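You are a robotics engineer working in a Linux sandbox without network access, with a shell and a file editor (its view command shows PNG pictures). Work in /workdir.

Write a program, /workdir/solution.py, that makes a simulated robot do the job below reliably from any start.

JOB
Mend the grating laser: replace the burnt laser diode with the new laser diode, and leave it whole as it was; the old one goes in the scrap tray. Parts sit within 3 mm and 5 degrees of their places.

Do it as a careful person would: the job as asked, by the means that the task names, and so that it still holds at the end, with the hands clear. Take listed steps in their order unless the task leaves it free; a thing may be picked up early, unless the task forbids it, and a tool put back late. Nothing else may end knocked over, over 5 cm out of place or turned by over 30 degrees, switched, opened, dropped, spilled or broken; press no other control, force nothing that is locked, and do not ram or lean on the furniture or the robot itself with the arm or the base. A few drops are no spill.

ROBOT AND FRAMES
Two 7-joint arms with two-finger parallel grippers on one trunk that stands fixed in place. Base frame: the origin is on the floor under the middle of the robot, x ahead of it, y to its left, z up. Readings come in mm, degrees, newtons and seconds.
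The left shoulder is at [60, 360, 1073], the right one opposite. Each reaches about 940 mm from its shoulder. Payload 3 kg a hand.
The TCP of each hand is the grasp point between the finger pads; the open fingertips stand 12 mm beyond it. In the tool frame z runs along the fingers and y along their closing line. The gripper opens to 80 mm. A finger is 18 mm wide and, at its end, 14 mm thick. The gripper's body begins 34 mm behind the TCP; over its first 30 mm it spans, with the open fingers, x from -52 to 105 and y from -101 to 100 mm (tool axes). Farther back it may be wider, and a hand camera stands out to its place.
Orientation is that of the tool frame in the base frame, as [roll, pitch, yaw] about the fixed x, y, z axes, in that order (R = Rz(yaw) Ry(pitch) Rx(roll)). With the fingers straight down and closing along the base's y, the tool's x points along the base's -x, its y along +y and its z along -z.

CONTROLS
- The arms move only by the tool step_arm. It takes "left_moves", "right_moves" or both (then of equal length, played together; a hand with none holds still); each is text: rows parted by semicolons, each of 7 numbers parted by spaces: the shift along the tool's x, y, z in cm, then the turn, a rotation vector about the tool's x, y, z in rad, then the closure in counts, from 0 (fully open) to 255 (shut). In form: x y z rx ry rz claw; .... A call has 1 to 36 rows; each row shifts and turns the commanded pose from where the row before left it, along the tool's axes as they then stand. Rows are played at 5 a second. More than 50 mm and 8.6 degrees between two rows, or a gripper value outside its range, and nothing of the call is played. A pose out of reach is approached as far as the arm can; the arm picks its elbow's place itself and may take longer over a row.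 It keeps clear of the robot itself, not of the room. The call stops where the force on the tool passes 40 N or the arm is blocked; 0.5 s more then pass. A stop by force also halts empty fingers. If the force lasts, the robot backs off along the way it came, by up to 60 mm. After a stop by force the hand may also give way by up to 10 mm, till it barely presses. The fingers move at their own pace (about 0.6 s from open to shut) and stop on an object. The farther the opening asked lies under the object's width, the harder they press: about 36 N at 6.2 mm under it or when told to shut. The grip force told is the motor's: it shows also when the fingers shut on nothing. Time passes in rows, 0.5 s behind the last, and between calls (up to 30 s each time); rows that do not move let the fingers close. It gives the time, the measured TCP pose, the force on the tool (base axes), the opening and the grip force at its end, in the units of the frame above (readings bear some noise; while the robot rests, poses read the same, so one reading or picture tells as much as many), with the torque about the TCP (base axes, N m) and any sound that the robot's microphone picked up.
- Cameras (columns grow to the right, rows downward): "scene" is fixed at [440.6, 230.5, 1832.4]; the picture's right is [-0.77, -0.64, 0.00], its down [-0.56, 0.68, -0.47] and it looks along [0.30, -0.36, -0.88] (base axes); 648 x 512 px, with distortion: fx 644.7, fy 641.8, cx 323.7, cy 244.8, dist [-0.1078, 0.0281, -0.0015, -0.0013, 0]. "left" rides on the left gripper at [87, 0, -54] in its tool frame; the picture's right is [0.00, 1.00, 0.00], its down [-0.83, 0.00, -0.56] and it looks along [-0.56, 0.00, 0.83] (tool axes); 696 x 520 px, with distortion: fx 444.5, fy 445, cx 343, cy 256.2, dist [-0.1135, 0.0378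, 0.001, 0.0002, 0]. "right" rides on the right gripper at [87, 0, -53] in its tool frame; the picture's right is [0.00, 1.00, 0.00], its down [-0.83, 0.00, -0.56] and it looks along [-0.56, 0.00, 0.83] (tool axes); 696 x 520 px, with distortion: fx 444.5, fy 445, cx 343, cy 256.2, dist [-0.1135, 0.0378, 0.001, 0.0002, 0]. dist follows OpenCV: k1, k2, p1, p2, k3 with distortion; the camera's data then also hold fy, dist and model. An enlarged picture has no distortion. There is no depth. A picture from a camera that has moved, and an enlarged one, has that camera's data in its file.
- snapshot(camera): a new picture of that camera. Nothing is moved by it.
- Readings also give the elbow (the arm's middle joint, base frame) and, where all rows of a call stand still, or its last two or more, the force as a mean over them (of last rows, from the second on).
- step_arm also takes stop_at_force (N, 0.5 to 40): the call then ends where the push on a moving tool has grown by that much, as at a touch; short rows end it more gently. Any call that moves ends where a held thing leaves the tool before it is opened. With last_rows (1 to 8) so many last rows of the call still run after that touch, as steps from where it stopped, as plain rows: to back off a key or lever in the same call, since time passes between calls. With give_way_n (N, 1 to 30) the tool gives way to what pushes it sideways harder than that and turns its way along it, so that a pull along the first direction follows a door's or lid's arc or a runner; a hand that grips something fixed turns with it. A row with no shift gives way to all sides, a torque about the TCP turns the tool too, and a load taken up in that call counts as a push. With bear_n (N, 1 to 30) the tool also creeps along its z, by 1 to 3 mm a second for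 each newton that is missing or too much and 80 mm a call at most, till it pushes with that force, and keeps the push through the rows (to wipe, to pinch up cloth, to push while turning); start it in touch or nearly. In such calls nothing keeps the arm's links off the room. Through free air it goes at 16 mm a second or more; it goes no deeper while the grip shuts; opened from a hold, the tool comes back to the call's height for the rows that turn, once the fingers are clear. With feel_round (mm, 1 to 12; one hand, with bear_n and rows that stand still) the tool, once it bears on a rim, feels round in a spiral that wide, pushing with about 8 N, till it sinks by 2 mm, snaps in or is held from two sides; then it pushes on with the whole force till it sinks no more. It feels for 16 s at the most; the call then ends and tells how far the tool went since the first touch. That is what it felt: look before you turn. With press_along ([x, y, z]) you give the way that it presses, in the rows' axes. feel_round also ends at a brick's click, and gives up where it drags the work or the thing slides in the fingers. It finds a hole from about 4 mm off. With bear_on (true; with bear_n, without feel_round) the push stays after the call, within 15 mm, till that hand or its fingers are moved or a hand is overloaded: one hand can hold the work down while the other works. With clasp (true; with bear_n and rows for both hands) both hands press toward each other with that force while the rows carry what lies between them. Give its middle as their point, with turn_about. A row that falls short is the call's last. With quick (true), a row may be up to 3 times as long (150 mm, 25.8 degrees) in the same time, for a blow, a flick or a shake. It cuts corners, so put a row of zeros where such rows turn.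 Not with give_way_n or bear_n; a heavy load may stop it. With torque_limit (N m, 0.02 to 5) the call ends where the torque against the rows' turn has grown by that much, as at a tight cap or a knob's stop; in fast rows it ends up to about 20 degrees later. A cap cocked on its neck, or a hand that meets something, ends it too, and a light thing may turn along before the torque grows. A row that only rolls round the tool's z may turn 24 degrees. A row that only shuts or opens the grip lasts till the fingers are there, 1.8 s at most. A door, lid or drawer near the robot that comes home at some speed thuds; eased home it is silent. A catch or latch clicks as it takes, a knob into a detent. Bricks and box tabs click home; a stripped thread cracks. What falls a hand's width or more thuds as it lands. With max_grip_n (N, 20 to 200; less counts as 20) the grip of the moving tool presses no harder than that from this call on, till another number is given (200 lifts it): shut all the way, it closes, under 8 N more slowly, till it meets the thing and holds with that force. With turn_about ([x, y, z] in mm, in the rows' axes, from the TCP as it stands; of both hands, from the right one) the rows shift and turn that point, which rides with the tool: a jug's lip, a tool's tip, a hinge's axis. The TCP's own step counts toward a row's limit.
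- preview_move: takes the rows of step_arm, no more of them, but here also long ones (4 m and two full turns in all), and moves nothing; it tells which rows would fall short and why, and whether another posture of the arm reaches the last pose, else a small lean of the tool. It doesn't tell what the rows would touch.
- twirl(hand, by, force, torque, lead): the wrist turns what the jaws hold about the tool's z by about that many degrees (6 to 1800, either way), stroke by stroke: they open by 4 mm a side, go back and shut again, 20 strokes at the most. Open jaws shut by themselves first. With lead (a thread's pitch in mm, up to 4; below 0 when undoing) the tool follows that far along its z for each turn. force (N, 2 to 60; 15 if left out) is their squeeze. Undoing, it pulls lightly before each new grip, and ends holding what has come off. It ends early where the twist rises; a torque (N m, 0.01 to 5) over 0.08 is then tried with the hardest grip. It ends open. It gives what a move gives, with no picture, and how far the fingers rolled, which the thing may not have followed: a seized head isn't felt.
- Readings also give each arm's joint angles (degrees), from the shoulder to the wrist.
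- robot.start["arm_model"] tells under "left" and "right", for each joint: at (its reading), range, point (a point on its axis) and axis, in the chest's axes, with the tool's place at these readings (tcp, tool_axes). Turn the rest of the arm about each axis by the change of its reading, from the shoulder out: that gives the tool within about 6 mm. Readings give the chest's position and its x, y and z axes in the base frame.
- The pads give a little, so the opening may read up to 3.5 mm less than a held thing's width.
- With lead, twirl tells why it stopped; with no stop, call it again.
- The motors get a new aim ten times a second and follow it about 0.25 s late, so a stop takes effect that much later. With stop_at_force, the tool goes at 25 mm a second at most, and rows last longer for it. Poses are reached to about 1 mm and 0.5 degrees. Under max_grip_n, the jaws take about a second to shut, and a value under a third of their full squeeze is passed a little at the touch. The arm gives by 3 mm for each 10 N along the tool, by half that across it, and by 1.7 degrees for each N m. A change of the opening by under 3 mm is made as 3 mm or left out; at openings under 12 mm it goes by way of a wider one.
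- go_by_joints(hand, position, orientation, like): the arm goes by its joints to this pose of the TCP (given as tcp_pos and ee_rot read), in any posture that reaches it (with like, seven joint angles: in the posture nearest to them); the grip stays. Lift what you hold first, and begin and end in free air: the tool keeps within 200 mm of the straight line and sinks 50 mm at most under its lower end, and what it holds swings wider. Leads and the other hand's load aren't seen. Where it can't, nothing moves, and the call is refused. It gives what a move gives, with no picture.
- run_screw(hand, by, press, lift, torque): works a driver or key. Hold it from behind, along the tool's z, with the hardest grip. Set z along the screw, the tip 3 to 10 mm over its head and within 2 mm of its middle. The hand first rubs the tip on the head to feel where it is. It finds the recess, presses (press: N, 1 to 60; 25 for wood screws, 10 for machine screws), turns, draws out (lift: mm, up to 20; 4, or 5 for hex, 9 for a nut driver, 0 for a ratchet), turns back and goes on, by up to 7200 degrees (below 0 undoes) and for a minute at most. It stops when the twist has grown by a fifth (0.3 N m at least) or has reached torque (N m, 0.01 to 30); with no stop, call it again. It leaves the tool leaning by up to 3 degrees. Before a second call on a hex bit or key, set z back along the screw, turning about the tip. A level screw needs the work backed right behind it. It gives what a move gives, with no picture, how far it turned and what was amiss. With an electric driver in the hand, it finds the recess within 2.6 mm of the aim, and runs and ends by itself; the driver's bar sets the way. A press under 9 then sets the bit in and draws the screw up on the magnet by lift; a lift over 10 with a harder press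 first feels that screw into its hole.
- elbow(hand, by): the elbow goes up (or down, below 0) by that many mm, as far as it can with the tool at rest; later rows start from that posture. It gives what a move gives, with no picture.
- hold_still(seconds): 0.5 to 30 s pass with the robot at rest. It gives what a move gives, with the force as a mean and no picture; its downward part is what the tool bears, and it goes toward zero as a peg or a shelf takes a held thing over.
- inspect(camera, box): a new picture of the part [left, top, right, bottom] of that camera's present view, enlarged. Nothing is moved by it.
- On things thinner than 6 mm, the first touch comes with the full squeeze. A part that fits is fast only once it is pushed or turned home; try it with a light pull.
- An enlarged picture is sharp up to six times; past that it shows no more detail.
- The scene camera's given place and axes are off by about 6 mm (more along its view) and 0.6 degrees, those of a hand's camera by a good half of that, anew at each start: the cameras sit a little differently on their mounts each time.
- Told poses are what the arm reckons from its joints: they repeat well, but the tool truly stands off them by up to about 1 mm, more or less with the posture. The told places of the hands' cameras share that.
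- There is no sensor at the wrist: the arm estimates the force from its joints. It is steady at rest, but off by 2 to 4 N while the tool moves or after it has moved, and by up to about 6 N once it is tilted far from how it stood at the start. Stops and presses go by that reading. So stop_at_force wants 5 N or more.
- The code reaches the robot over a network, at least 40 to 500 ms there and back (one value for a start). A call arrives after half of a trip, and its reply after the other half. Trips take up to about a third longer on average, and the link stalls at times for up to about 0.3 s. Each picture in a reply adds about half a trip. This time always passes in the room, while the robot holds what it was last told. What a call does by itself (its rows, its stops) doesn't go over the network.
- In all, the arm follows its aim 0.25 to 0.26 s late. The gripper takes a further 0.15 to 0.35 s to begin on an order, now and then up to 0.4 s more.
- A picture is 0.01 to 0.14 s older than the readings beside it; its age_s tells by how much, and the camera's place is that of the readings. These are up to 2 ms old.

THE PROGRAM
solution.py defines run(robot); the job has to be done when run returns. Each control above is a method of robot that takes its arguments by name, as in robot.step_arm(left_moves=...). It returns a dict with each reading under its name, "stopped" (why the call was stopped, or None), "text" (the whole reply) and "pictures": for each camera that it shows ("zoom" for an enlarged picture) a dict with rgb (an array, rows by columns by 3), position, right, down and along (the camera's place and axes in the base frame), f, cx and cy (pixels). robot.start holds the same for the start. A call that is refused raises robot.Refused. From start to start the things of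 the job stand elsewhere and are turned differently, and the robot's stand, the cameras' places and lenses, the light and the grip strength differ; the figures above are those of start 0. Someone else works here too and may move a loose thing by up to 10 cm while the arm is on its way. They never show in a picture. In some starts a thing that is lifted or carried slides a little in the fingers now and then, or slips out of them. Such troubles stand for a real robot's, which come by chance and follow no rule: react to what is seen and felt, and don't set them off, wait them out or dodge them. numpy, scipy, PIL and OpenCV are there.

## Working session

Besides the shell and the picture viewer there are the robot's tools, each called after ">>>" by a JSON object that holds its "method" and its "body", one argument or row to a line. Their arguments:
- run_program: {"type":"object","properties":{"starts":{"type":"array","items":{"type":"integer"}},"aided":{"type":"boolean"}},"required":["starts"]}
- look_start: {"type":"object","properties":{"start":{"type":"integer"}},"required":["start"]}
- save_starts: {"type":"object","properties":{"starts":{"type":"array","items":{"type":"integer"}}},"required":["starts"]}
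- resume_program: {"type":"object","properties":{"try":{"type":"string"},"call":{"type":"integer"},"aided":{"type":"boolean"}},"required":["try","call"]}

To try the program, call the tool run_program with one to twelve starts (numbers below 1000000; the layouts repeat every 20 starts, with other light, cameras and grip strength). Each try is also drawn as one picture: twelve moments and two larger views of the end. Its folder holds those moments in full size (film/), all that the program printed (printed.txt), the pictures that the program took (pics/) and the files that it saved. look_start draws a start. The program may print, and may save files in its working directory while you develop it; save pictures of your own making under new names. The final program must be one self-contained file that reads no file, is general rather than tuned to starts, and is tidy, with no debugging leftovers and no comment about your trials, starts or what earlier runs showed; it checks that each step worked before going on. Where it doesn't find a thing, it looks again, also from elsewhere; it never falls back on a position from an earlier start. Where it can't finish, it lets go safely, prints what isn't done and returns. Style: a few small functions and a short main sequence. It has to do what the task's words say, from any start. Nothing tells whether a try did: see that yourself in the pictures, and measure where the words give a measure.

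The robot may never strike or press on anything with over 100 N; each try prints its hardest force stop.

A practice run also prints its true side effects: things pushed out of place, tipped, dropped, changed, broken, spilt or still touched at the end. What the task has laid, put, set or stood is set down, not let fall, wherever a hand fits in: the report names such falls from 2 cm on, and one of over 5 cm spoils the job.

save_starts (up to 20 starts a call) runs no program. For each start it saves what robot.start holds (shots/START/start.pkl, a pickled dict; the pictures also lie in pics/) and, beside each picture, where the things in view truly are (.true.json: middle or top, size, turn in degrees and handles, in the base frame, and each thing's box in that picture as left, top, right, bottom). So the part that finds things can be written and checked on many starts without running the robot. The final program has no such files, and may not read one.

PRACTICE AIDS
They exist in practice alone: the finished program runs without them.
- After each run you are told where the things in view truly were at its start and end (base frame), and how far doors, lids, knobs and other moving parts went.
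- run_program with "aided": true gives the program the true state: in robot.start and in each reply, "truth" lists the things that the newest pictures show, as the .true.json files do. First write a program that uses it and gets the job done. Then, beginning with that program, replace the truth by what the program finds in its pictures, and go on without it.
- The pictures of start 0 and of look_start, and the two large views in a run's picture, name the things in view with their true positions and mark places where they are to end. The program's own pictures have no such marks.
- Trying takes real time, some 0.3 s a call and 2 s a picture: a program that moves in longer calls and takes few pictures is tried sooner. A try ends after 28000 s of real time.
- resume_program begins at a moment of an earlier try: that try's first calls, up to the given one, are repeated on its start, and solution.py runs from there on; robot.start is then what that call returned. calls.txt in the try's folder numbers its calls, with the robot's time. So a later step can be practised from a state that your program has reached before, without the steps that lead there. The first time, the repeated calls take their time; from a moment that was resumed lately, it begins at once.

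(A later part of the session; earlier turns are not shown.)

```bash
cd /workdir && ls && cat build.sh && wc -l src/*.py && cat src/a_*.py
```

```text
__pycache__
build.sh
dev
pics
runs
shots
solution.py
src
start0
#!/bin/bash
cd /workdir
if [ "$1" = final ]; then cat src/[a-e]_*.py | grep -v '#D$' > solution.py
else cat src/[a-e]_*.py dev/debug.py > solution.py; [ -n "$1" ] && cat "$1" >> solution.py; fi
python3 -m py_compile solution.py; wc -l solution.py
  271 src/a_vision.py
   70 src/b_things.py
  188 src/c_arm.py
  234 src/d_bench.py
  425 src/e_job.py
 1188 total
"""Mend the grating laser: hood off, burnt diode into the scrap tray, new diode in, hood on.

Lengths are mm and angles degrees. A pose is a 4 x 4 matrix. A station is a hand's pose as
[x, y, z, yaw, lean, tilt]: all angles zero is fingers down with the camera towards the robot,
and a positive lean lowers the camera.
"""
import copy
import re
from contextlib import suppress
from itertools import product

import cv2
import numpy as np
from numpy.linalg import inv, norm
from scipy.spatial.distance import cdist
from scipy.spatial.transform import Rotation


class Trouble(Exception):
    """A step did not work out."""


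# ---------------------------------------------------------------- geometry

def pose(place=(0, 0, 0), yaw=0, pitch=0, roll=0):
    T = np.eye(4)
    T[:3, :3] = Rotation.from_euler('ZYX', [yaw, pitch, roll], degrees=True).as_matrix()
    T[:3, 3] = place
    return T


def apply(T, points):
    return np.asarray(points, float) @ T[:3, :3].T + T[:3, 3]


def nudge(T, motion):
    """T shifted along, and turned on the spot about, the base's x, y and z."""
    N = pose(T[:3, 3] + motion[:3], *motion[:2:-1])
    N[:3, :3] = N[:3, :3] @ T[:3, :3]
    return N


def turned(T, yaw):
    return nudge(T, np.array([0, 0, 0, 0, 0, yaw]))


def heading(T):
    return np.degrees(np.arctan2(T[1, 0], T[0, 0]))


def upright(T, within=26):
    return T[2, 2] > np.cos(np.radians(within))


def level(T):
    """The pose in which a thing comes to rest: upright if it nearly is, else on its side."""
    return pose(T[:3, 3], heading(T)) if upright(T) else pose(T[:3, 3], np.degrees(np.arctan2(T[1, 2], T[0, 2])), 90)


def near(A, B, distance, angle=180):
    return all(np.less_equal(apart(A, B), (distance, angle)))


def apart(A, B):
    """Distance and angle between two poses."""
    return norm(A[:3, 3] - B[:3, 3]), np.degrees(Rotation.from_matrix((inv(A) @ B)[:3, :3]).magnitude())


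def tool(station):
    return pose(station[:3], station[3], -station[4], station[5]) @ np.diag([-1, 1, -1, 1])


def raised(station, by):
    return station + np.array([0, 0, by, 0, 0, 0])


def between(a, b, step=25):
    """Stations from a (left out) to b, a row apart."""
    return np.linspace(a, b, int(max(norm((b - a)[:3]) / step, norm((b - a)[3:]) / 6)) + 2)[1:]


def grid(*axes):
    return np.stack(np.meshgrid(*axes, indexing='ij'), -1).reshape(-1, len(axes)).astype(float)


def prism(x, y, z, cut=0.):
    """Corners of a box whose upright edges are chamfered."""
    inset = np.array([cut, -cut])
    return np.vstack([grid(x + inset, y, z), grid(x, y + inset, z)])


def lathe(*rings):
    """Points of a round body, from (radius, z) pairs."""
    angle = np.arange(32) * np.pi / 16
    return np.vstack([np.stack([r * np.cos(angle), r * np.sin(angle), 0 * angle + z], 1) for r, z in rings])


def shell(boxes, step=5):
    """Points on the faces of boxes, each given as its x, y and z ranges."""
    points = [grid(*[np.linspace(a, b, int((b - a) / step) + 2) for a, b in box]) for box in boxes]
    return np.vstack([p[(p[:, :, None] == box).any((1, 2))] for p, box in zip(points, boxes)])


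def gap(T, boxes, points):
    """Least distance from boxes at pose T to points; negative where a point is inside."""
    local, low, high = T[:3, :3].T @ points.T - (T[:3, 3] @ T[:3, :3])[:, None], boxes[..., :1], boxes[..., 1:]
    local = local.compress(((local > low.min(0) - 15) & (local < high.max(0) + 15)).all(0), axis=1)
    out = np.maximum(low - local, local - high)
    return (norm(np.maximum(out, 0), axis=1) + np.minimum(out.max(1), 0)).min(initial=15)


def lowest(T, boxes):
    return T[2, 3] + (boxes * T[2, :3, None]).min(2).sum(1).min()


# ---------------------------------------------------------------- pictures

# Ranges of log(red / green), log(blue / green) and log brightness, relative to the bare bench.
COLOURS = {
    'teal': ((-9, -.3), (-.3, .4), (-9, 9)),
    'blue': ((-9, -.15), (.45, 9), (-9, 9)),
    'red': ((.55, 9), (-.15, 9), (-9, 9)),
    'copper': ((.33, 9), (-9, -.2), (-9, 9)),
    'brass': ((.1, .5), (-9, -.35), (-9, 9)),
    'black': ((-.3, .35), (-.4, .4), (-9, -.45)),
    'slate': ((-.2, .03), (.02, .4), (-9, -.2)),
}


class Picture:
    """An undistorted picture with its camera."""

    def __init__(self, data, white=None, offset=(0, 0, 0)):
        self.K = np.array([[data['f'], 0, data['cx']], [0, data.get('fy', data['f']), data['cy']], [0, 0, 1]])
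        self.axes = np.array([data['right'], data['down'], data['along']])
        self.place = data['position'] + np.dot(offset, self.axes)
        self.lens = np.array(data.get('dist', [0] * 5), float)
        self.rgb = cv2.undistort(data['rgb'], self.K, self.lens).astype(np.float32)
        self.size = np.array(self.rgb.shape[1::-1])
        log = np.log(cv2.GaussianBlur(self.rgb, (0, 0), .8) + 6)
        self.tone = np.stack([log[..., 0] - log[..., 1], log[..., 2] - log[..., 1], log.mean(2)], -1)
        self.white = np.median(self.tone, (0, 1)) if white is None else white
        self.masks = {}

    def within(self, T):
        """The same picture with its camera told in the frame T."""
        pic = copy.copy(self)
        pic.place, pic.axes = apply(inv(T), self.place), self.axes @ T[:3, :3]
        return pic

    def project(self, points):
        v = (points - self.place) @ self.axes.T @ self.K.T
        return v[..., :2] / np.maximum(v[..., 2:], 1)

    def scale(self, point):
        return self.K[0, 0] / norm(point - self.place)

    def mask(self, colour):
        if colour not in self.masks:
            low, high = np.transpose(COLOURS[colour]) + self.white
            self.masks[colour] = ((self.tone > low) & (self.tone < high)).all(2).astype(np.float32)
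        return self.masks[colour]

    def at(self, image, points, outside=0):
        """The image's values where the points show."""
        uv = np.round(self.project(points)).astype(int)
        seen = np.clip(uv, 0, self.size - 1)
        return np.where((seen == uv).all(-1), image[seen[..., 1], seen[..., 0]], outside)


def sample(image, uv):
    return cv2.remap(image, uv.astype(np.float32), None, cv2.INTER_LINEAR, borderMode=cv2.BORDER_REPLICATE)


def outline(pic, model, T):
    """Yield colour, model points and outward normals along the silhouette of each convex part.
    It is left out where it runs into a part of the same colour, unless it is that of a flat top."""
    pixels = [pic.project(apply(T, points)).astype(np.float32) for _, points in model]
    hulls = [cv2.convexHull(uv, returnPoints=False)[:, 0] for uv in pixels]
    for i, (colour, points) in enumerate(model):
        ring = np.append(hulls[i], hulls[i][0])
        step = np.diff(pixels[i][ring], axis=0)
        length = np.append(0, norm(step, axis=1).cumsum())
        at = np.linspace(0, length[-1], int(np.clip(length[-1] / 3, 8, 200)), endpoint=False) + .1
        edge = np.clip(np.searchsorted(length, at) - 1, 0, len(step) - 1)
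        own = np.stack([np.interp(at, length, c) for c in points[ring].T], 1)
        normal = step[edge][:, ::-1] * [1, -1] / np.maximum(np.diff(length)[edge, None], 1e-6)
        uv = pic.project(apply(T, own))
        keep = ((uv > 4) & (uv < pic.size - 5)).all(1)
        for j, (other, _) in enumerate(model):
            if j != i and other == colour and np.ptp(points[:, 2]):
                keep &= [cv2.pointPolygonTest(pixels[j][hulls[j]], tuple(q), False) < 0 for q in uv + 3 * normal]
        if keep.any():
            yield colour, own[keep], normal[keep]


def match(pic, model, T, reach):
    """Seek each outline point's edge within `reach` pixels. Give rows of model point, pixel and
    normal, and the number of points tried."""
    rows, count = [np.zeros((0, 7))], 0
    offsets = np.arange(-reach - 4, reach + 5)
    for colour, own, normal in outline(pic, model, T):
        lines = pic.project(apply(T, own))[:, None] + offsets[:, None] * normal[:, None]
        rgb, mask = sample(pic.rgb, lines), sample(pic.mask(colour), lines)
        slope = norm(rgb[:, 2:] - rgb[:, :-2], axis=2)
        (inner, outer), sides = [(v[:, 1:-7] + v[:, 2:-6], v[:, 7:-1] + v[:, 8:]) for v in (mask, rgb)]
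        least = 6 + .1 * rgb[:, 4:-4].mean(2)
        sharp, contrast = slope[:, 3:-3] > least, norm(sides[0] - sides[1], axis=2) > 3 * least
        worth = np.where((inner - outer > .8) & contrast, 1, .2 * (sharp & (inner > 1)))
        score = worth * slope[:, 3:-3] / (1 + np.abs(offsets[4:-4]) / reach)
        best = score.argmax(1)
        weight = np.take_along_axis(slope, best[:, None] + np.arange(1, 6), 1) ** 2 + 1e-6
        pixel = lines[np.arange(len(own)), best + 4] + normal * (weight @ np.arange(-2, 3) / weight.sum(1))[:, None]
        rows.append(np.hstack([own, pixel, normal])[score.max(1) > 0])
        behind_tray = (sample(pic.mask('red'), lines).mean(1) > .9) & (colour != 'red')
        count += len(own) * (1 - min(behind_tray.mean(), .3))
    return np.vstack(rows), count


def fit(pic, model, seed, play, reach=5.):
    """Fit a model's outline to the picture; `play` is the seed's doubt along and about x, y and z.
    Give the share of the outline that lies on edges, and the pose."""
    def misses(q):
        uv = pic.project(apply(nudge(seed, q * play), rows[:, :3]))
        return ((uv - rows[:, 3:5]) * rows[:, 5:]).sum(1) / scale

    scale, q = pic.scale(seed[:3, 3]), np.zeros(6)
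    for mm in np.geomspace(reach, .4, 8):
        rows, count = match(pic, model, nudge(seed, q * play), int(mm * scale + 3))
        if len(rows) < 12:
            return 0, seed
        for _ in range(2):
            miss = misses(q)
            slope = np.array([misses(q + d) - miss for d in 1e-3 * np.eye(6)]) / 1e-3
            weight = (.04 + .3 / scale) ** -2 / len(rows) / (1 + (miss / (mm / 1.5 + .5 / scale)) ** 2) ** 2
            q = q - np.linalg.solve(slope * weight @ slope.T + np.eye(6), slope * weight @ miss + q)
    return np.sum(np.abs(misses(q)) < .25 + 1 / scale) / max(count, 40), nudge(seed, q * play)


def fits(pic, model, seeds, play, reach):
    """The fits from several seeds, the best first."""
    return sorted((fit(pic, model, seed, play, reach) for seed in seeds), key=lambda f: -f[0])


def likeness(pic, model, T, shifts):
    """For each shift of T, how well the model's colours fill its outline and stop at it."""
    score = 0
    for colour, points in model:
        centre, sides = points.mean(0), np.diag(np.ptp(points, axis=0) / 2)[:2]
        spokes = np.vstack([points[::1 + len(points) // 20] - centre] + 2 * [sides, -sides])
        for size, weight in ((.5, .5), (.85, 1), (1.3, -1)):
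            score += weight * pic.at(pic.mask(colour), apply(T, centre + size * spokes) + shifts[:, None]).mean(1)
    return score


def guesses(pic, model, rest, span, count):
    """The likeliest poses of a model that lies like `rest`, but shifted within `span` and turned anyhow."""
    colour, points = model[0]
    size, middle = np.ptp(points, axis=0), apply(rest, points.mean(0))
    cells = middle + grid(*[np.arange(-s, s, size.min() / 8) for s in span], [0])
    cells = cells[pic.at(cv2.blur(pic.mask(colour), (5, 5)), cells) > .5]
    cells = cells[::1 + len(cells) // 3000]
    yaws = np.arange(0, 360, 12)
    starts = [pose(yaw=yaw) @ pose(-middle) @ rest for yaw in yaws]
    scores = np.array([likeness(pic, model, T, cells) for T in starts])
    for _ in range(count):
        if scores.max(initial=0) < .5:
            return
        turn, cell = np.unravel_index(scores.argmax(), scores.shape)
        yield from (turned(pose(cells[cell]) @ starts[turn], yaw) for yaw in (0, -18, 18))
        scores[np.ix_((yaws - yaws[turn] + 30) % 180 < 60, norm(cells - cells[cell], axis=1) < .6 * size.max())] = 0
```

```bash
cd /workdir && cat src/b_*.py
```

```text
# ---------------------------------------------------------------- things

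class Thing:
    """`model` is its coloured convex parts, `boxes` its bulk, `rests` the poses in which it may lie
    relative to the bench top, `tumbles` those after a fall, `play` the doubt of a pose, and `proof`
    the share of its outline that has to be seen where it is expected, and elsewhere."""

    def __init__(self, name, model, boxes, rests=(np.eye(4),), tumbles=(), play=(8, 8, 2, 0, 0, 10), proof=(.36, .5)):
        self.name, self.model, self.rests, self.tumbles, self.proof = name, model, rests, tumbles, proof
        self.play, self.boxes = np.array(play), np.array(boxes, float)
        self.points = shell(self.boxes)
        self.pose, self.fallen = None, False

    def bulk(self):
        return apply(self.pose, self.points)

    def variants(self, T):
        """Poses for which T may have been mistaken: a little aside and, of a diode, higher or end for end."""
        twins = [pose((0, 0, z)) for z in (5, 10)] if upright(T) else [pose((0, 0, z), roll=180) for z in (0, -10)]
        poses = [T] + [T @ twin for twin in twins if self.name.endswith('diode')]
        return [pose(shift) @ S for S in poses for shift in grid((0, -6, 6), (0, -6, 6), [0])]


PLATE = 30  # heights above the bench
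LEDGE = 24
TRAY_FLOOR = 4
COVER = pose((0, 0, LEDGE))  # the closed hood in the laser's frame
SOCKET = pose((-30, 0, 58.7))  # a seated diode in the laser's frame
LYING = pose((0, 0, 8), 0, 90)  # a diode on the bench, its pin towards -x


def make_diode(name, colour):
    body, pin = lathe((8, -12.5), (8, 11.1), (7, 12.4)), lathe((4.5, -12.5), (4.5, -21.6), (3.5, -22.6))
    tumbles = [pose((0, 0, z), 0, pitch) @ LYING for z, pitch in product((8, 38), (-25, 0, 25))]
    tumbles += [pose((0, 0, z + lift), 0, pitch) for z in (0, PLATE) for lift, pitch in ((22.5, 0), (12.5, 180))]
    return Thing(name, [('brass', pin), (colour, body)], [[(-8, 8), (-8, 8), (-22.5, 12.5)]],
                 [pose((0, 0, z)) @ LYING for z in (0, PLATE)], tumbles, (5, 5, 2, 0, 0, 10), (.39, .61))


def make_hood():
    handle = np.vstack([prism((-25.5, 25.5), (-6.8, 6.8), (57, 75.5), 1.5), prism((-24, 24), (-5.3, 5.3), (77,))])
    body, top = prism((-63.2, 63.2), (-39.2, 39.2), (0, 56.3), .4), prism((-63, 63), (-39, 39), (56.4,), .4)
    tumbles = [pose((0, 0, 20), 0, pitch, roll) for pitch, roll in product((0, 18), (0, -25, 25))] + [pose((0, 0, 39), roll=90)]
    return Thing('hood', [('teal', body), ('teal', top), ('black', handle)],
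                 [[(-64, 64), (-40, 40), (0, 57)], [(-26, 26), (-7, 7), (57, 77)]],
                 [pose((0, 0, z)) for z in (0, LEDGE)], tumbles, (8, 8, 5, 4, 4, 10))


def make_laser():
    block, barrel = prism((-44, -16), (-14, 14), (30, 46), 2), lathe((5.4, -16), (5.4, -9))[:, ::-1] + (0, 0, 37.2)
    mount = pose((35.7, 5.2, 0), 45)
    grating = apply(mount, prism((-5.9, 5.9), (-10.9, 10.9), (30, 50)))
    laser = Thing('laser', [('copper', block), ('black', barrel), ('black', grating)],
                  [[(-66, 66), (-42, 42), (0, 24)], [(-60, 60), (-36, 36), (24, 30)], [(-44, -16), (-14, 14), (30, 46)],
                   [(-16, -9), (-6, 6), (30, 43)], [(-56, -48), (24, 32), (30, 34)], [(48, 56), (-32, -24), (30, 34)]])
    laser.points = np.vstack([laser.points, apply(mount, shell([[(-6, 6), (-11, 11), (30, 50)], [(6, 16), (2, 9), (34, 46)]]))])
    return laser


def make_tray():
    return Thing('scrap tray', [('red', prism((-45, 45), (-35, 35), (1, 21), 5))],
                 [[(x - 2, x + 2), (-35, 35), (0, 22)] for x in (-43, 43)] +
                 [[(-45, 45), (y - 2, y + 2), (0, 22)] for y in (-33, 33)])


def make_holder():
    return Thing('diode holder', [('slate', prism((-19, 19), (-36, 36), z, 2)) for z in ((0, 18), (18,))],
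                 [[(-19, 19), (-36, 36), (0, 18)]])
```

```bash
cd /workdir && cat src/c_*.py src/d_*.py
```

```text
# ---------------------------------------------------------------- arms

PAD = np.array([(10.4, -1.5, 8.6), (10.4, 9.2, 8.6), (10.4, 9.3, -5.4), (-7, -.15, -6.5), (-7, 8.2, -6.5),
                (-4.3, -1.2, 7), (-.3, -1.6, 8.6)])  # a finger pad's outline, y from its gripping face
HAND = np.array([[(-21, 21), (-102, 102), (-105, -34)], [(-26, 26), (-85, 85), (-105, -50)], [(-32, 32), (-55, 55), (-105, -50)],
                 [(-53, -19), (-17, 17), (-82, -44)], [(73, 97), (-14, 14), (-82, -48)],
                 [(25, 110), (-14, 14), (-100, -63)], [(-52, 46), (-82, 82), (-147, -105)],
                 [(-48, 48), (-48, 48), (-260, -147)]], float)
HAND_SHELL = shell(HAND, 10)
REACH = 716  # from the shoulder to the wrist


def fingers(opening):
    return np.array([[(-9, 9), sorted((s * opening / 2, s * (opening / 2 + thick))), z]
                     for s in (-1, 1) for thick, z in ((15, (-6, 12)), (21, (-18, -6)), (27, (-34, -18)))], float)


def hand_points(T, opening):
    return apply(T, np.vstack([HAND_SHELL, shell(fingers(opening))]))


def on_tips(station, opening):
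    """The tool's pose when the fingertips, not the TCP, are at the station's height."""
    return tool(raised(station, station[2] - lowest(tool(station), fingers(opening))))


class Arm:
    def __init__(self, robot, side):
        self.robot, self.side, self.sign = robot, side, 1 if side == 'left' else -1
        self.shoulder = np.add(robot.start['chest position'], robot.start['arm_model'][side]['point'][0])
        self.load = self.grip = self.white = None  # grip: the load's pose in the tool frame
        self.opening, self.offset, self.snapped = 80, np.zeros(3), False
        self.read(robot.start)
        self.posture = self.joints

    def read(self, reply):
        self.T = pose(reply[self.side + '_tcp_pos'], *reply[self.side + '_ee_rot'][::-1])
        self.station, self.width = self.station_of(self.T), reply[self.side + '_grip_width']
        self.joints, self.force = list(reply[self.side + '_joint angles']), norm(reply[self.side + '_force'])
        self.snapped |= bool(re.search('heard:.*snap', reply.get('text', '')))

    def station_of(self, T):
        yaw, lean, tilt = np.degrees(np.arctan2([-T[1, 0], -T[2, 0], T[2, 1]], [-T[0, 0], np.hypot(*T[:2, 0]), -T[2, 2]]))
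        middle = -72 * self.sign  # of the wrist's range
        return np.array([*T[:3, 3], (yaw - middle + 180) % 360 - 180 + middle, lean, tilt])

    def wrist(self, T):
        towards = apply(inv(T), self.shoulder)[:2]
        return apply(T, [*(88 * towards / norm(towards)), -207])

    def slack(self, station):
        """How far the station lies inside the arm's reach and its wrist's range."""
        span = max(norm(self.wrist(tool(raised(station, z))) - self.shoulder) for z in (0, 50))
        out = station[:2] - self.shoulder[:2]
        twist = self.sign * (np.degrees(np.arctan2(out[1], out[0])) - station[3])
        outwards = station[4] * np.cos(np.radians(twist))
        return min(REACH - span, span - 360 - 2 * outwards, (twist + 115) / 1.5, (195 - twist) / 1.5)

    def over(self, station):
        return near(self.T, tool(raised(station, 60)), 16, 20)

    def within_reach(self, station):
        while norm(self.wrist(tool(station)) - self.shoulder) > REACH:
            station = station + np.append(self.shoulder - station[:3], [0, 0, 0]) * [.01, .01, 0, 0, 0, 0]
        return station

    def rows(self, stations):
        poses = [self.T] + [tool(s) for s in stations]
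        steps = [inv(a) @ b for a, b in zip(poses, poses[1:])]
        return [[*(d[:3, 3] / 10), *Rotation.from_matrix(d[:3, :3]).as_rotvec()] for d in steps]

    def moves(self, rows):
        claw = round(255 * (1 - self.opening / 80))
        return {self.side + '_moves': '; '.join(' '.join(f'{v:.5f}' for v in row) + f' {claw}' for row in rows)}

    def can_follow(self, path):
        rows = self.rows(path[::-1 - len(path) // 36][::-1])
        return re.search('every row is in reach|the other arm', self.robot.preview_move(**self.moves(rows))['text'])

    def play(self, rows, **options):
        for i in range(0, len(rows), 36):
            reply = self.robot.step_arm(**self.moves(rows[i:i + 36]), **options)
            self.read(reply)
            if self.load and self.width < 9:
                self.load.fallen = True
                raise Trouble(f'the {self.unload().name} left the fingers')
            if reply['stopped']:
                break
        return reply

    def follow(self, path, step=25, **options):
        legs = [between(a, b, step) for a, b in zip([self.station, *path], path)]
        return self.play(self.rows(np.vstack(legs)), **options)

    def move(self, *path, step=25):
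        """Go through free air, and settle on the last station."""
        for _ in range(3):
            stopped = self.follow([*path, path[-1], path[-1]], step)['stopped']
            if stopped or near(self.T, tool(path[-1]), 2.5, 1.5):
                break
            path = path[-1:]
        if stopped or not near(self.T, tool(path[-1]), 5, 3):
            raise Trouble(f'the {self.side} hand did not get through: {stopped or "out of reach"}')

    def unwind(self, station):
        """Go by the joints to a station in free air, back into the arm's first posture."""
        T = tool(station)
        angles = Rotation.from_matrix(T[:3, :3]).as_euler('xyz', degrees=True)
        self.read(self.robot.go_by_joints(hand=self.side, position=T[:3, 3].tolist(), orientation=angles.tolist(),
                                          like=self.posture))

    def lift(self, by, step=10):
        self.move(self.within_reach(raised(self.station, by)), step=step)

    def press(self, force, **options):
        return self.play([[0] * 6] * 8, bear_n=force, press_along=list(-self.T[2, :3]), **options)

    def ease_off(self):
        self.press(2)

    def touch(self, station, force=7):
        """Go slowly to the station or until something is met; give the height above the station."""
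        self.follow([station], 2.5, stop_at_force=force)
        return self.station[2] - station[2]

    def set_opening(self, opening):
        self.opening = opening
        self.play([[0] * 6])

    def unload(self):
        thing, self.load = self.load, None
        thing.pose = level(self.T @ self.grip)
        return thing

    def release(self):
        """Open a little and rise clear."""
        if self.load:
            self.unload()
        self.set_opening(min(self.width + 9, 80))
        self.lift(45)

    def picture(self):
        return Picture(self.robot.snapshot(camera=self.side)['pictures'][self.side], self.white, self.offset)

    def enlarged(self, pic, points):
        """A picture enlarged to the points, or pic itself where they already fill it."""
        uv = pic.project(points)
        half = max(58, .6 * np.ptp(uv[:, 0]) + 10, .8 * np.ptp(uv[:, 1]) + 14) * np.array([1, .75])
        if half[0] > 270:
            return pic
        middle = (uv.min(0) + uv.max(0)) / 2
        middle -= (middle - pic.K[:2, 2]) * -pic.lens[0] * (norm(middle - pic.K[:2, 2]) / pic.K[0, 0]) ** 2
        middle = np.clip(middle, half, pic.size - half)
        box = [int(v) for v in (*(middle - half), *(middle + half))]
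        close = Picture(self.robot.inspect(camera=self.side, box=box)['pictures']['zoom'], pic.white, self.offset)
        points = grid(range(20, close.size[0], 20), range(20, close.size[1], 20), [1]) @ inv(close.K).T @ close.axes
        points = close.place + 100 * points
        gain = np.median(close.at(close.tone[..., 2], points) - pic.at(pic.tone[..., 2], points))
        close.white = pic.white + (0, 0, gain)
        return close

    def calibrate(self):
        """Learn the bench's colour, and the camera's true place from where it shows the open pads."""
        self.white, self.offset = None, np.zeros(3)
        pic = self.picture()
        self.white, pic = pic.white, pic.within(self.T)
        model = [('black', (PAD + (0, self.width / 2, 0)) * (1, s, 1)) for s in (-1, 1)]
        shifts = grid(*[np.arange(-12, 13, 1.5)] * 3)
        seeds = [pose(shifts[likeness(pic, model, np.eye(4), shifts).argmax()]), *map(pose, grid(*[(-3, 0, 3)] * 3))]
        share, T = fits(pic, model, seeds, np.array([5, 5, 5, 0, 0, 0]), 3)[0]
        note('pads', self.side, f'{share:.2f}', -T[:3, 3]) #D
        if share > .6:
            self.offset = pic.axes @ -T[:3, 3]
        return share > .6

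    def measure_grip(self):
        """See how the load sits between the pads, in which it can slide and swivel; small changes are likelier."""
        close = self.enlarged(self.picture(), apply(self.T @ self.grip, self.load.points))
        seeds = [pose((x, 0, z), 0, swivel) @ self.grip for x, z, swivel in grid((0, -6, 6), (0, 6), range(-32, 33, 8))]
        play = np.array([3, 1, 3, 1, 3, 4 if self.width > 25 else 1])
        share, grip = max(fits(close.within(self.T), self.load.model, seeds, play, 4),
                          key=lambda f: 100 * f[0] - min(sum(apart(f[1] @ inv(self.grip), np.eye(4))), 20))
        note('grip', self.load.name, f'{share:.2f}', show(inv(self.grip) @ grip), shot=(close, self.load, self.T @ grip)) #D
        if share < .3:
            raise Trouble(f'the {self.load.name} is not seen in the hand')
        self.grip = grip


# ---------------------------------------------------------------- the bench: looking and planning

# Stations of the left hand from the bench's centre, 'aside' from its shoulder. The right one's are mirrored.
POSTS = {'lookout': (-210, 230, 330, -42, 8), 'overhead': (-90, 60, 260, -15, 0), 'aside': (450, 180, 110, -30, 0)}


def all_round(T, cost=0):
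    return [(turned(T, yaw), cost) for yaw in range(0, 360, 12)]


class Bench:
    """What is known of the work, and the two arms."""

    def __init__(self, robot):
        self.arms = [Arm(robot, 'right'), Arm(robot, 'left')]
        self.hood, self.laser, self.tray, self.holder = make_hood(), make_laser(), make_tray(), make_holder()
        self.burnt, self.new = make_diode('burnt diode', 'black'), make_diode('new diode', 'brass')
        self.things = [self.hood, self.laser, self.tray, self.holder, self.burnt, self.new]
        self.centre = np.array([700., 0, 870])  # where to look first; corrected once the hood is seen
        self.views, self.clutter = [], np.zeros((0, 3))
        self.home = self.seat = None  # where the hand found the hood: in the base frame, and on the laser as watched
        self.watcher, self.tried = self.arms[0], []

    @property
    def height(self):
        return self.centre[2]

    def other(self, arm):
        return self.arms[arm is self.arms[0]]

    def known(self, *skip):
        return [thing for thing in self.things if thing.pose is not None and thing not in skip]

    def post(self, arm, name):
        x, y, z, yaw, lean = POSTS[name]
        origin = arm.shoulder if name == 'aside' else self.centre
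        return arm.within_reach(np.array([*(origin + (x, y * arm.sign, z)), yaw * arm.sign, lean, 0]))

    def at(self, arm, name):
        return near(arm.T, tool(self.post(arm, name)), 6, 3)

    def withdraw(self, arm):
        """Bring a hand to its lookout, with the arm untwisted."""
        lookout = self.post(arm, 'lookout')
        try:
            if not self.at(arm, 'lookout'):
                self.travel(arm, lookout, 80)
        except Trouble:
            if arm.station[2] < self.height + 150:
                raise
        if not self.at(arm, 'lookout') or max(abs(arm.joints[2]), abs(arm.joints[4])) > 30:
            with suppress(arm.robot.Refused):
                arm.unwind(lookout)

    def park(self, looker=None):
        """Withdraw both hands; one that stands aside stays there unless it is to look."""
        for arm in sorted(self.arms, key=lambda a: (self.at(a, 'aside'), -a.station[2])):
            if arm is looker or not self.at(arm, 'aside'):
                self.withdraw(arm)

    def make_way(self, arm):
        """Leave the whole bench to this arm."""
        other = self.other(arm)
        if not self.at(other, 'aside'):
            self.withdraw(other)
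            other.move(self.post(other, 'aside'))

    def on_hood(self, thing, T):
        """Whether what looks like the thing at T is only a label on the hood."""
        return self.hood in self.known(thing) and gap(self.hood.pose, self.hood.boxes, T[None, :3, 3]) < 4

    def look(self, arm, thing, pic=None):
        """Find the thing with this arm's camera from where it is; where it was last is tried first."""
        pic = pic or arm.picture()
        play = thing.play + np.multiply(thing.fallen, (0, 0, 4, 8, 8, 0))

        def around(place, rests, span, count):
            return [T for rest in rests for T in guesses(pic, thing.model, pose([*place, self.height]) @ rest, span, count)]

        def confirmed(seeds):
            seen = []
            for share, T in fits(pic, thing.model, seeds, play, max(4, np.ptp(thing.points) / 12)):
                if share > .25 and len(seen) < 3 and not any(near(T, S, 9, 10) for S in seen):
                    seen.append(T)
                    close = arm.enlarged(pic, apply(T, np.vstack([points for _, points in thing.model])))
                    rough_share = share #D
                    share, T = fits(close, thing.model, thing.variants(T), play, 3)[0]
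                    note('look', arm.side, thing.name, f'{rough_share:.2f} {share:.2f}', show(T), shot=(close, thing, T)) #D
                    expected = thing.pose is not None and near(T, thing.pose, 15)
                    if share > (thing.proof[0] if expected else thing.proof[1] - .05 * thing.fallen) and not self.on_hood(thing, T):
                        if thing is self.hood and thing.pose is not None and T[:3, 0] @ thing.pose[:3, 0] < 0:
                            T = T @ pose(yaw=180)
                        thing.pose = T
                        return True
            note('look', arm.side, thing.name, 'NOT SEEN', shot=(pic, thing, None)) #D
            return False

        seeds = [] if thing.pose is None else thing.variants(thing.pose)
        if thing.fallen:
            seeds += around(thing.pose[:2, 3], thing.tumbles, (80, 80), 2)
            seeds += [] if thing is self.hood else thing.variants(self.laser.pose @ SOCKET)
        return confirmed(seeds) or confirmed(around(self.centre[:2], thing.rests, (260, 450), 6))

    def look_round(self, arm, thing):
        """Look at the thing and, in the same picture, at a diode's neighbours."""
        pic = arm.picture()
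        found = self.look(arm, thing, pic)
        for other in (self.holder, self.tray, self.laser):
            if found and thing in (self.burnt, self.new) and (other.pose is None or near(other.pose, thing.pose, 90)):
                self.look(arm, other, pic)
        return found

    def search(self, thing, arms=None):
        """Find the thing from the lookouts, else from overhead; give the arm that saw it."""
        for overhead, arm in product((False, True), arms or self.arms):
            self.park(arm)
            if overhead:
                self.make_way(arm)
                self.travel(arm, self.post(arm, 'overhead'), 80)
            if self.look_round(arm, thing):
                return arm
        raise Trouble(f'the {thing.name} is nowhere to be seen')

    def peer(self, thing):
        """Take a close look at the thing and its neighbours with the nearer hand."""
        arm = self.arms[int(thing.pose[1, 3] > 0)]
        self.make_way(arm)
        self.travel(arm, arm.within_reach(np.array([*thing.pose[:3, 3] + (0, 0, 120), -30 * arm.sign, 0, 0])), 80)
        self.look_round(arm, thing)

    def backdrop(self):
        """Keep-out slope behind the work, where the leaflet leans."""
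        foot = 15 + max([self.centre[0] + 100] + [thing.bulk()[:, 0].max() for thing in self.known(self.hood)])
        y, z = grid(np.arange(-500, 500, 12), np.arange(0, 270, 12)).T
        return np.stack([foot + .7 * z, self.centre[1] + y, self.height + z], 1)

    def scenery(self, *skip):
        return np.vstack([self.clutter, self.backdrop()] + [thing.bulk() for thing in self.known(*skip)])

    def obstacles(self, arm, *skip):
        """Points of everything that this arm's hand must keep clear of."""
        other = self.other(arm)
        return np.vstack([self.scenery(arm.load, *skip), hand_points(other.T, other.width)])

    def room(self, arm, station, opening, points, load=None, grip=None, beneath=0):
        """Least clearance of the hand and its load at a station. The fingers get by with less, and
        what lies more than `beneath` under them or under the load does not count."""
        T, tips = tool(station), fingers(opening)
        wrist = arm.wrist(T)
        rooms = [gap(T, HAND, points), lowest(T, HAND) - self.height,
                 2 * gap(T, tips, points[points[:, 2] > lowest(T, tips) - beneath]) + 1,
                 cdist([wrist], points).min() - 60, wrist[2] - 60 - self.height]
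        if load:
            rooms.append(gap(T @ grip, load.boxes, points[points[:, 2] > lowest(T @ grip, load.boxes) - beneath]) + 3)
        return min(rooms)

    def best(self, arm, places, grip, opening, points, load=None):
        """Of places, given as (pose, cost), the easiest for a thing in this grip: (ease, station, pose).
        Ease is the clearance, up to 14 mm, less the cost; a place without clearance never wins."""
        found = (-99, None, None)
        for T, cost in places:
            station = arm.station_of(T @ inv(grip))
            cost += norm((station - arm.station)[:4]) / 300 + max(0, -arm.sign * station[1] - 60) / 50
            room = min(arm.slack(station) / 2, 14)
            if room > 0 and room - cost > found[0] and abs(station[4]) < 65 and abs(station[5]) < 30:
                seated = near(T, self.laser.pose, 70)
                room = min(room, self.room(arm, station, opening, points, None if seated else load, grip))
                if room > 0 and room - cost > found[0]:
                    found = room - cost, station, T
        return found

    def plan(self, thing, grips, goals, least, aid=None):
        """The easiest way (arm, grip, opening, station) to take a thing so that it can be put on one of the
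        goals, or None. Grips are (pose, opening, cost); aid(arm, station) is the ease of the other hand's part."""
        points, takes = self.scenery(thing), []
        facings = {opening: self.facings(thing, opening) for opening in {grip[1] for grip in grips}}
        for arm, (grip, opening, cost) in product(self.arms, grips):
            for place in facings[opening]:
                ease, station, _ = self.best(arm, [place], grip, opening, points)
                if ease > least:
                    extra = 4 * sum(a is arm and norm(s - station) < 12 for a, s in self.tried) + 2 * (not arm.over(station))
                    takes.append((ease - cost - extra, cost + extra, arm, grip, opening, station))
        top, way, onward = -99, None, {}
        for ease, cost, arm, grip, opening, station in sorted(takes, key=lambda t: -t[0]):
            if ease > top:
                if (arm, id(grip)) not in onward:
                    onward[arm, id(grip)] = self.best(arm, goals, grip, opening, points, thing)[0]
                later = min(onward[arm, id(grip)], aid(arm, station) if aid else 99)
                ease = min(ease, later - cost)
                if later > least and ease > top and arm.can_follow(self.route(arm, raised(station, 50), 80) + [station]):
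                    top, way = ease, (arm, grip, opening, station)
        if way: note('way', thing.name, way[0].side, f'{top:.1f}', way[3], way[2], len(takes)) #D
        return way

    def facings(self, thing, opening):
        """Poses as which a thing may be taken: a lying diode lines up as the fingers close."""
        if thing is self.hood:
            return [(thing.pose, 0)]
        if upright(thing.pose):
            return all_round(level(thing.pose))
        return [(turned(thing.pose, yaw), abs(yaw) / 5) for yaw in np.array([0, -1, 1]) * (15 if opening < 30 else 8)]

    def route(self, arm, goal, opening):
        """The lowest clear way to a station: up, across and down."""
        points = self.obstacles(arm)
        for rise in range(0, 241, 15):
            top = min(arm.station[2], goal[2]) + rise
            ends = [raised(s, max(top - s[2], 0)) for s in (arm.station, goal)]
            path = [arm.within_reach(s) for s in (ends[0], *between(*ends))]
            if all(lowest(tool(s), fingers(opening)) > self.height + 15 and
                   self.room(arm, s, opening, points, arm.load, arm.grip, 15) > 14 and
                   (not arm.load or lowest(tool(s) @ arm.grip, arm.load.boxes) > self.height + 15) for s in path):
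                break
        return path + [goal]

    def travel(self, arm, goal, opening=None):
        path = self.route(arm, goal, opening or arm.width)
        if opening not in (None, arm.opening):
            arm.move(path[0])
            arm.opening = opening
        arm.move(*path)

    def roughness(self, T, radius):
        """How far from bare the bench looks round T, in the view that shows it best."""
        points = apply(T, grid(*[np.linspace(-r, r, 25) for r in radius], [0]))
        return min(pic.at(edges, points, 9).max() for pic, edges in self.views)

    def bare_spots(self, xs, ys, radius, count):
        """The barest places of a grid, as (pose, cost)."""
        spots = [pose((x, y, self.height)) for x, y in grid(xs, ys)]
        costs = 40 * np.array([self.roughness(T, radius) for T in spots])
        return [(spots[i], costs[i] - costs.min()) for i in costs.argsort()[:count]]
```

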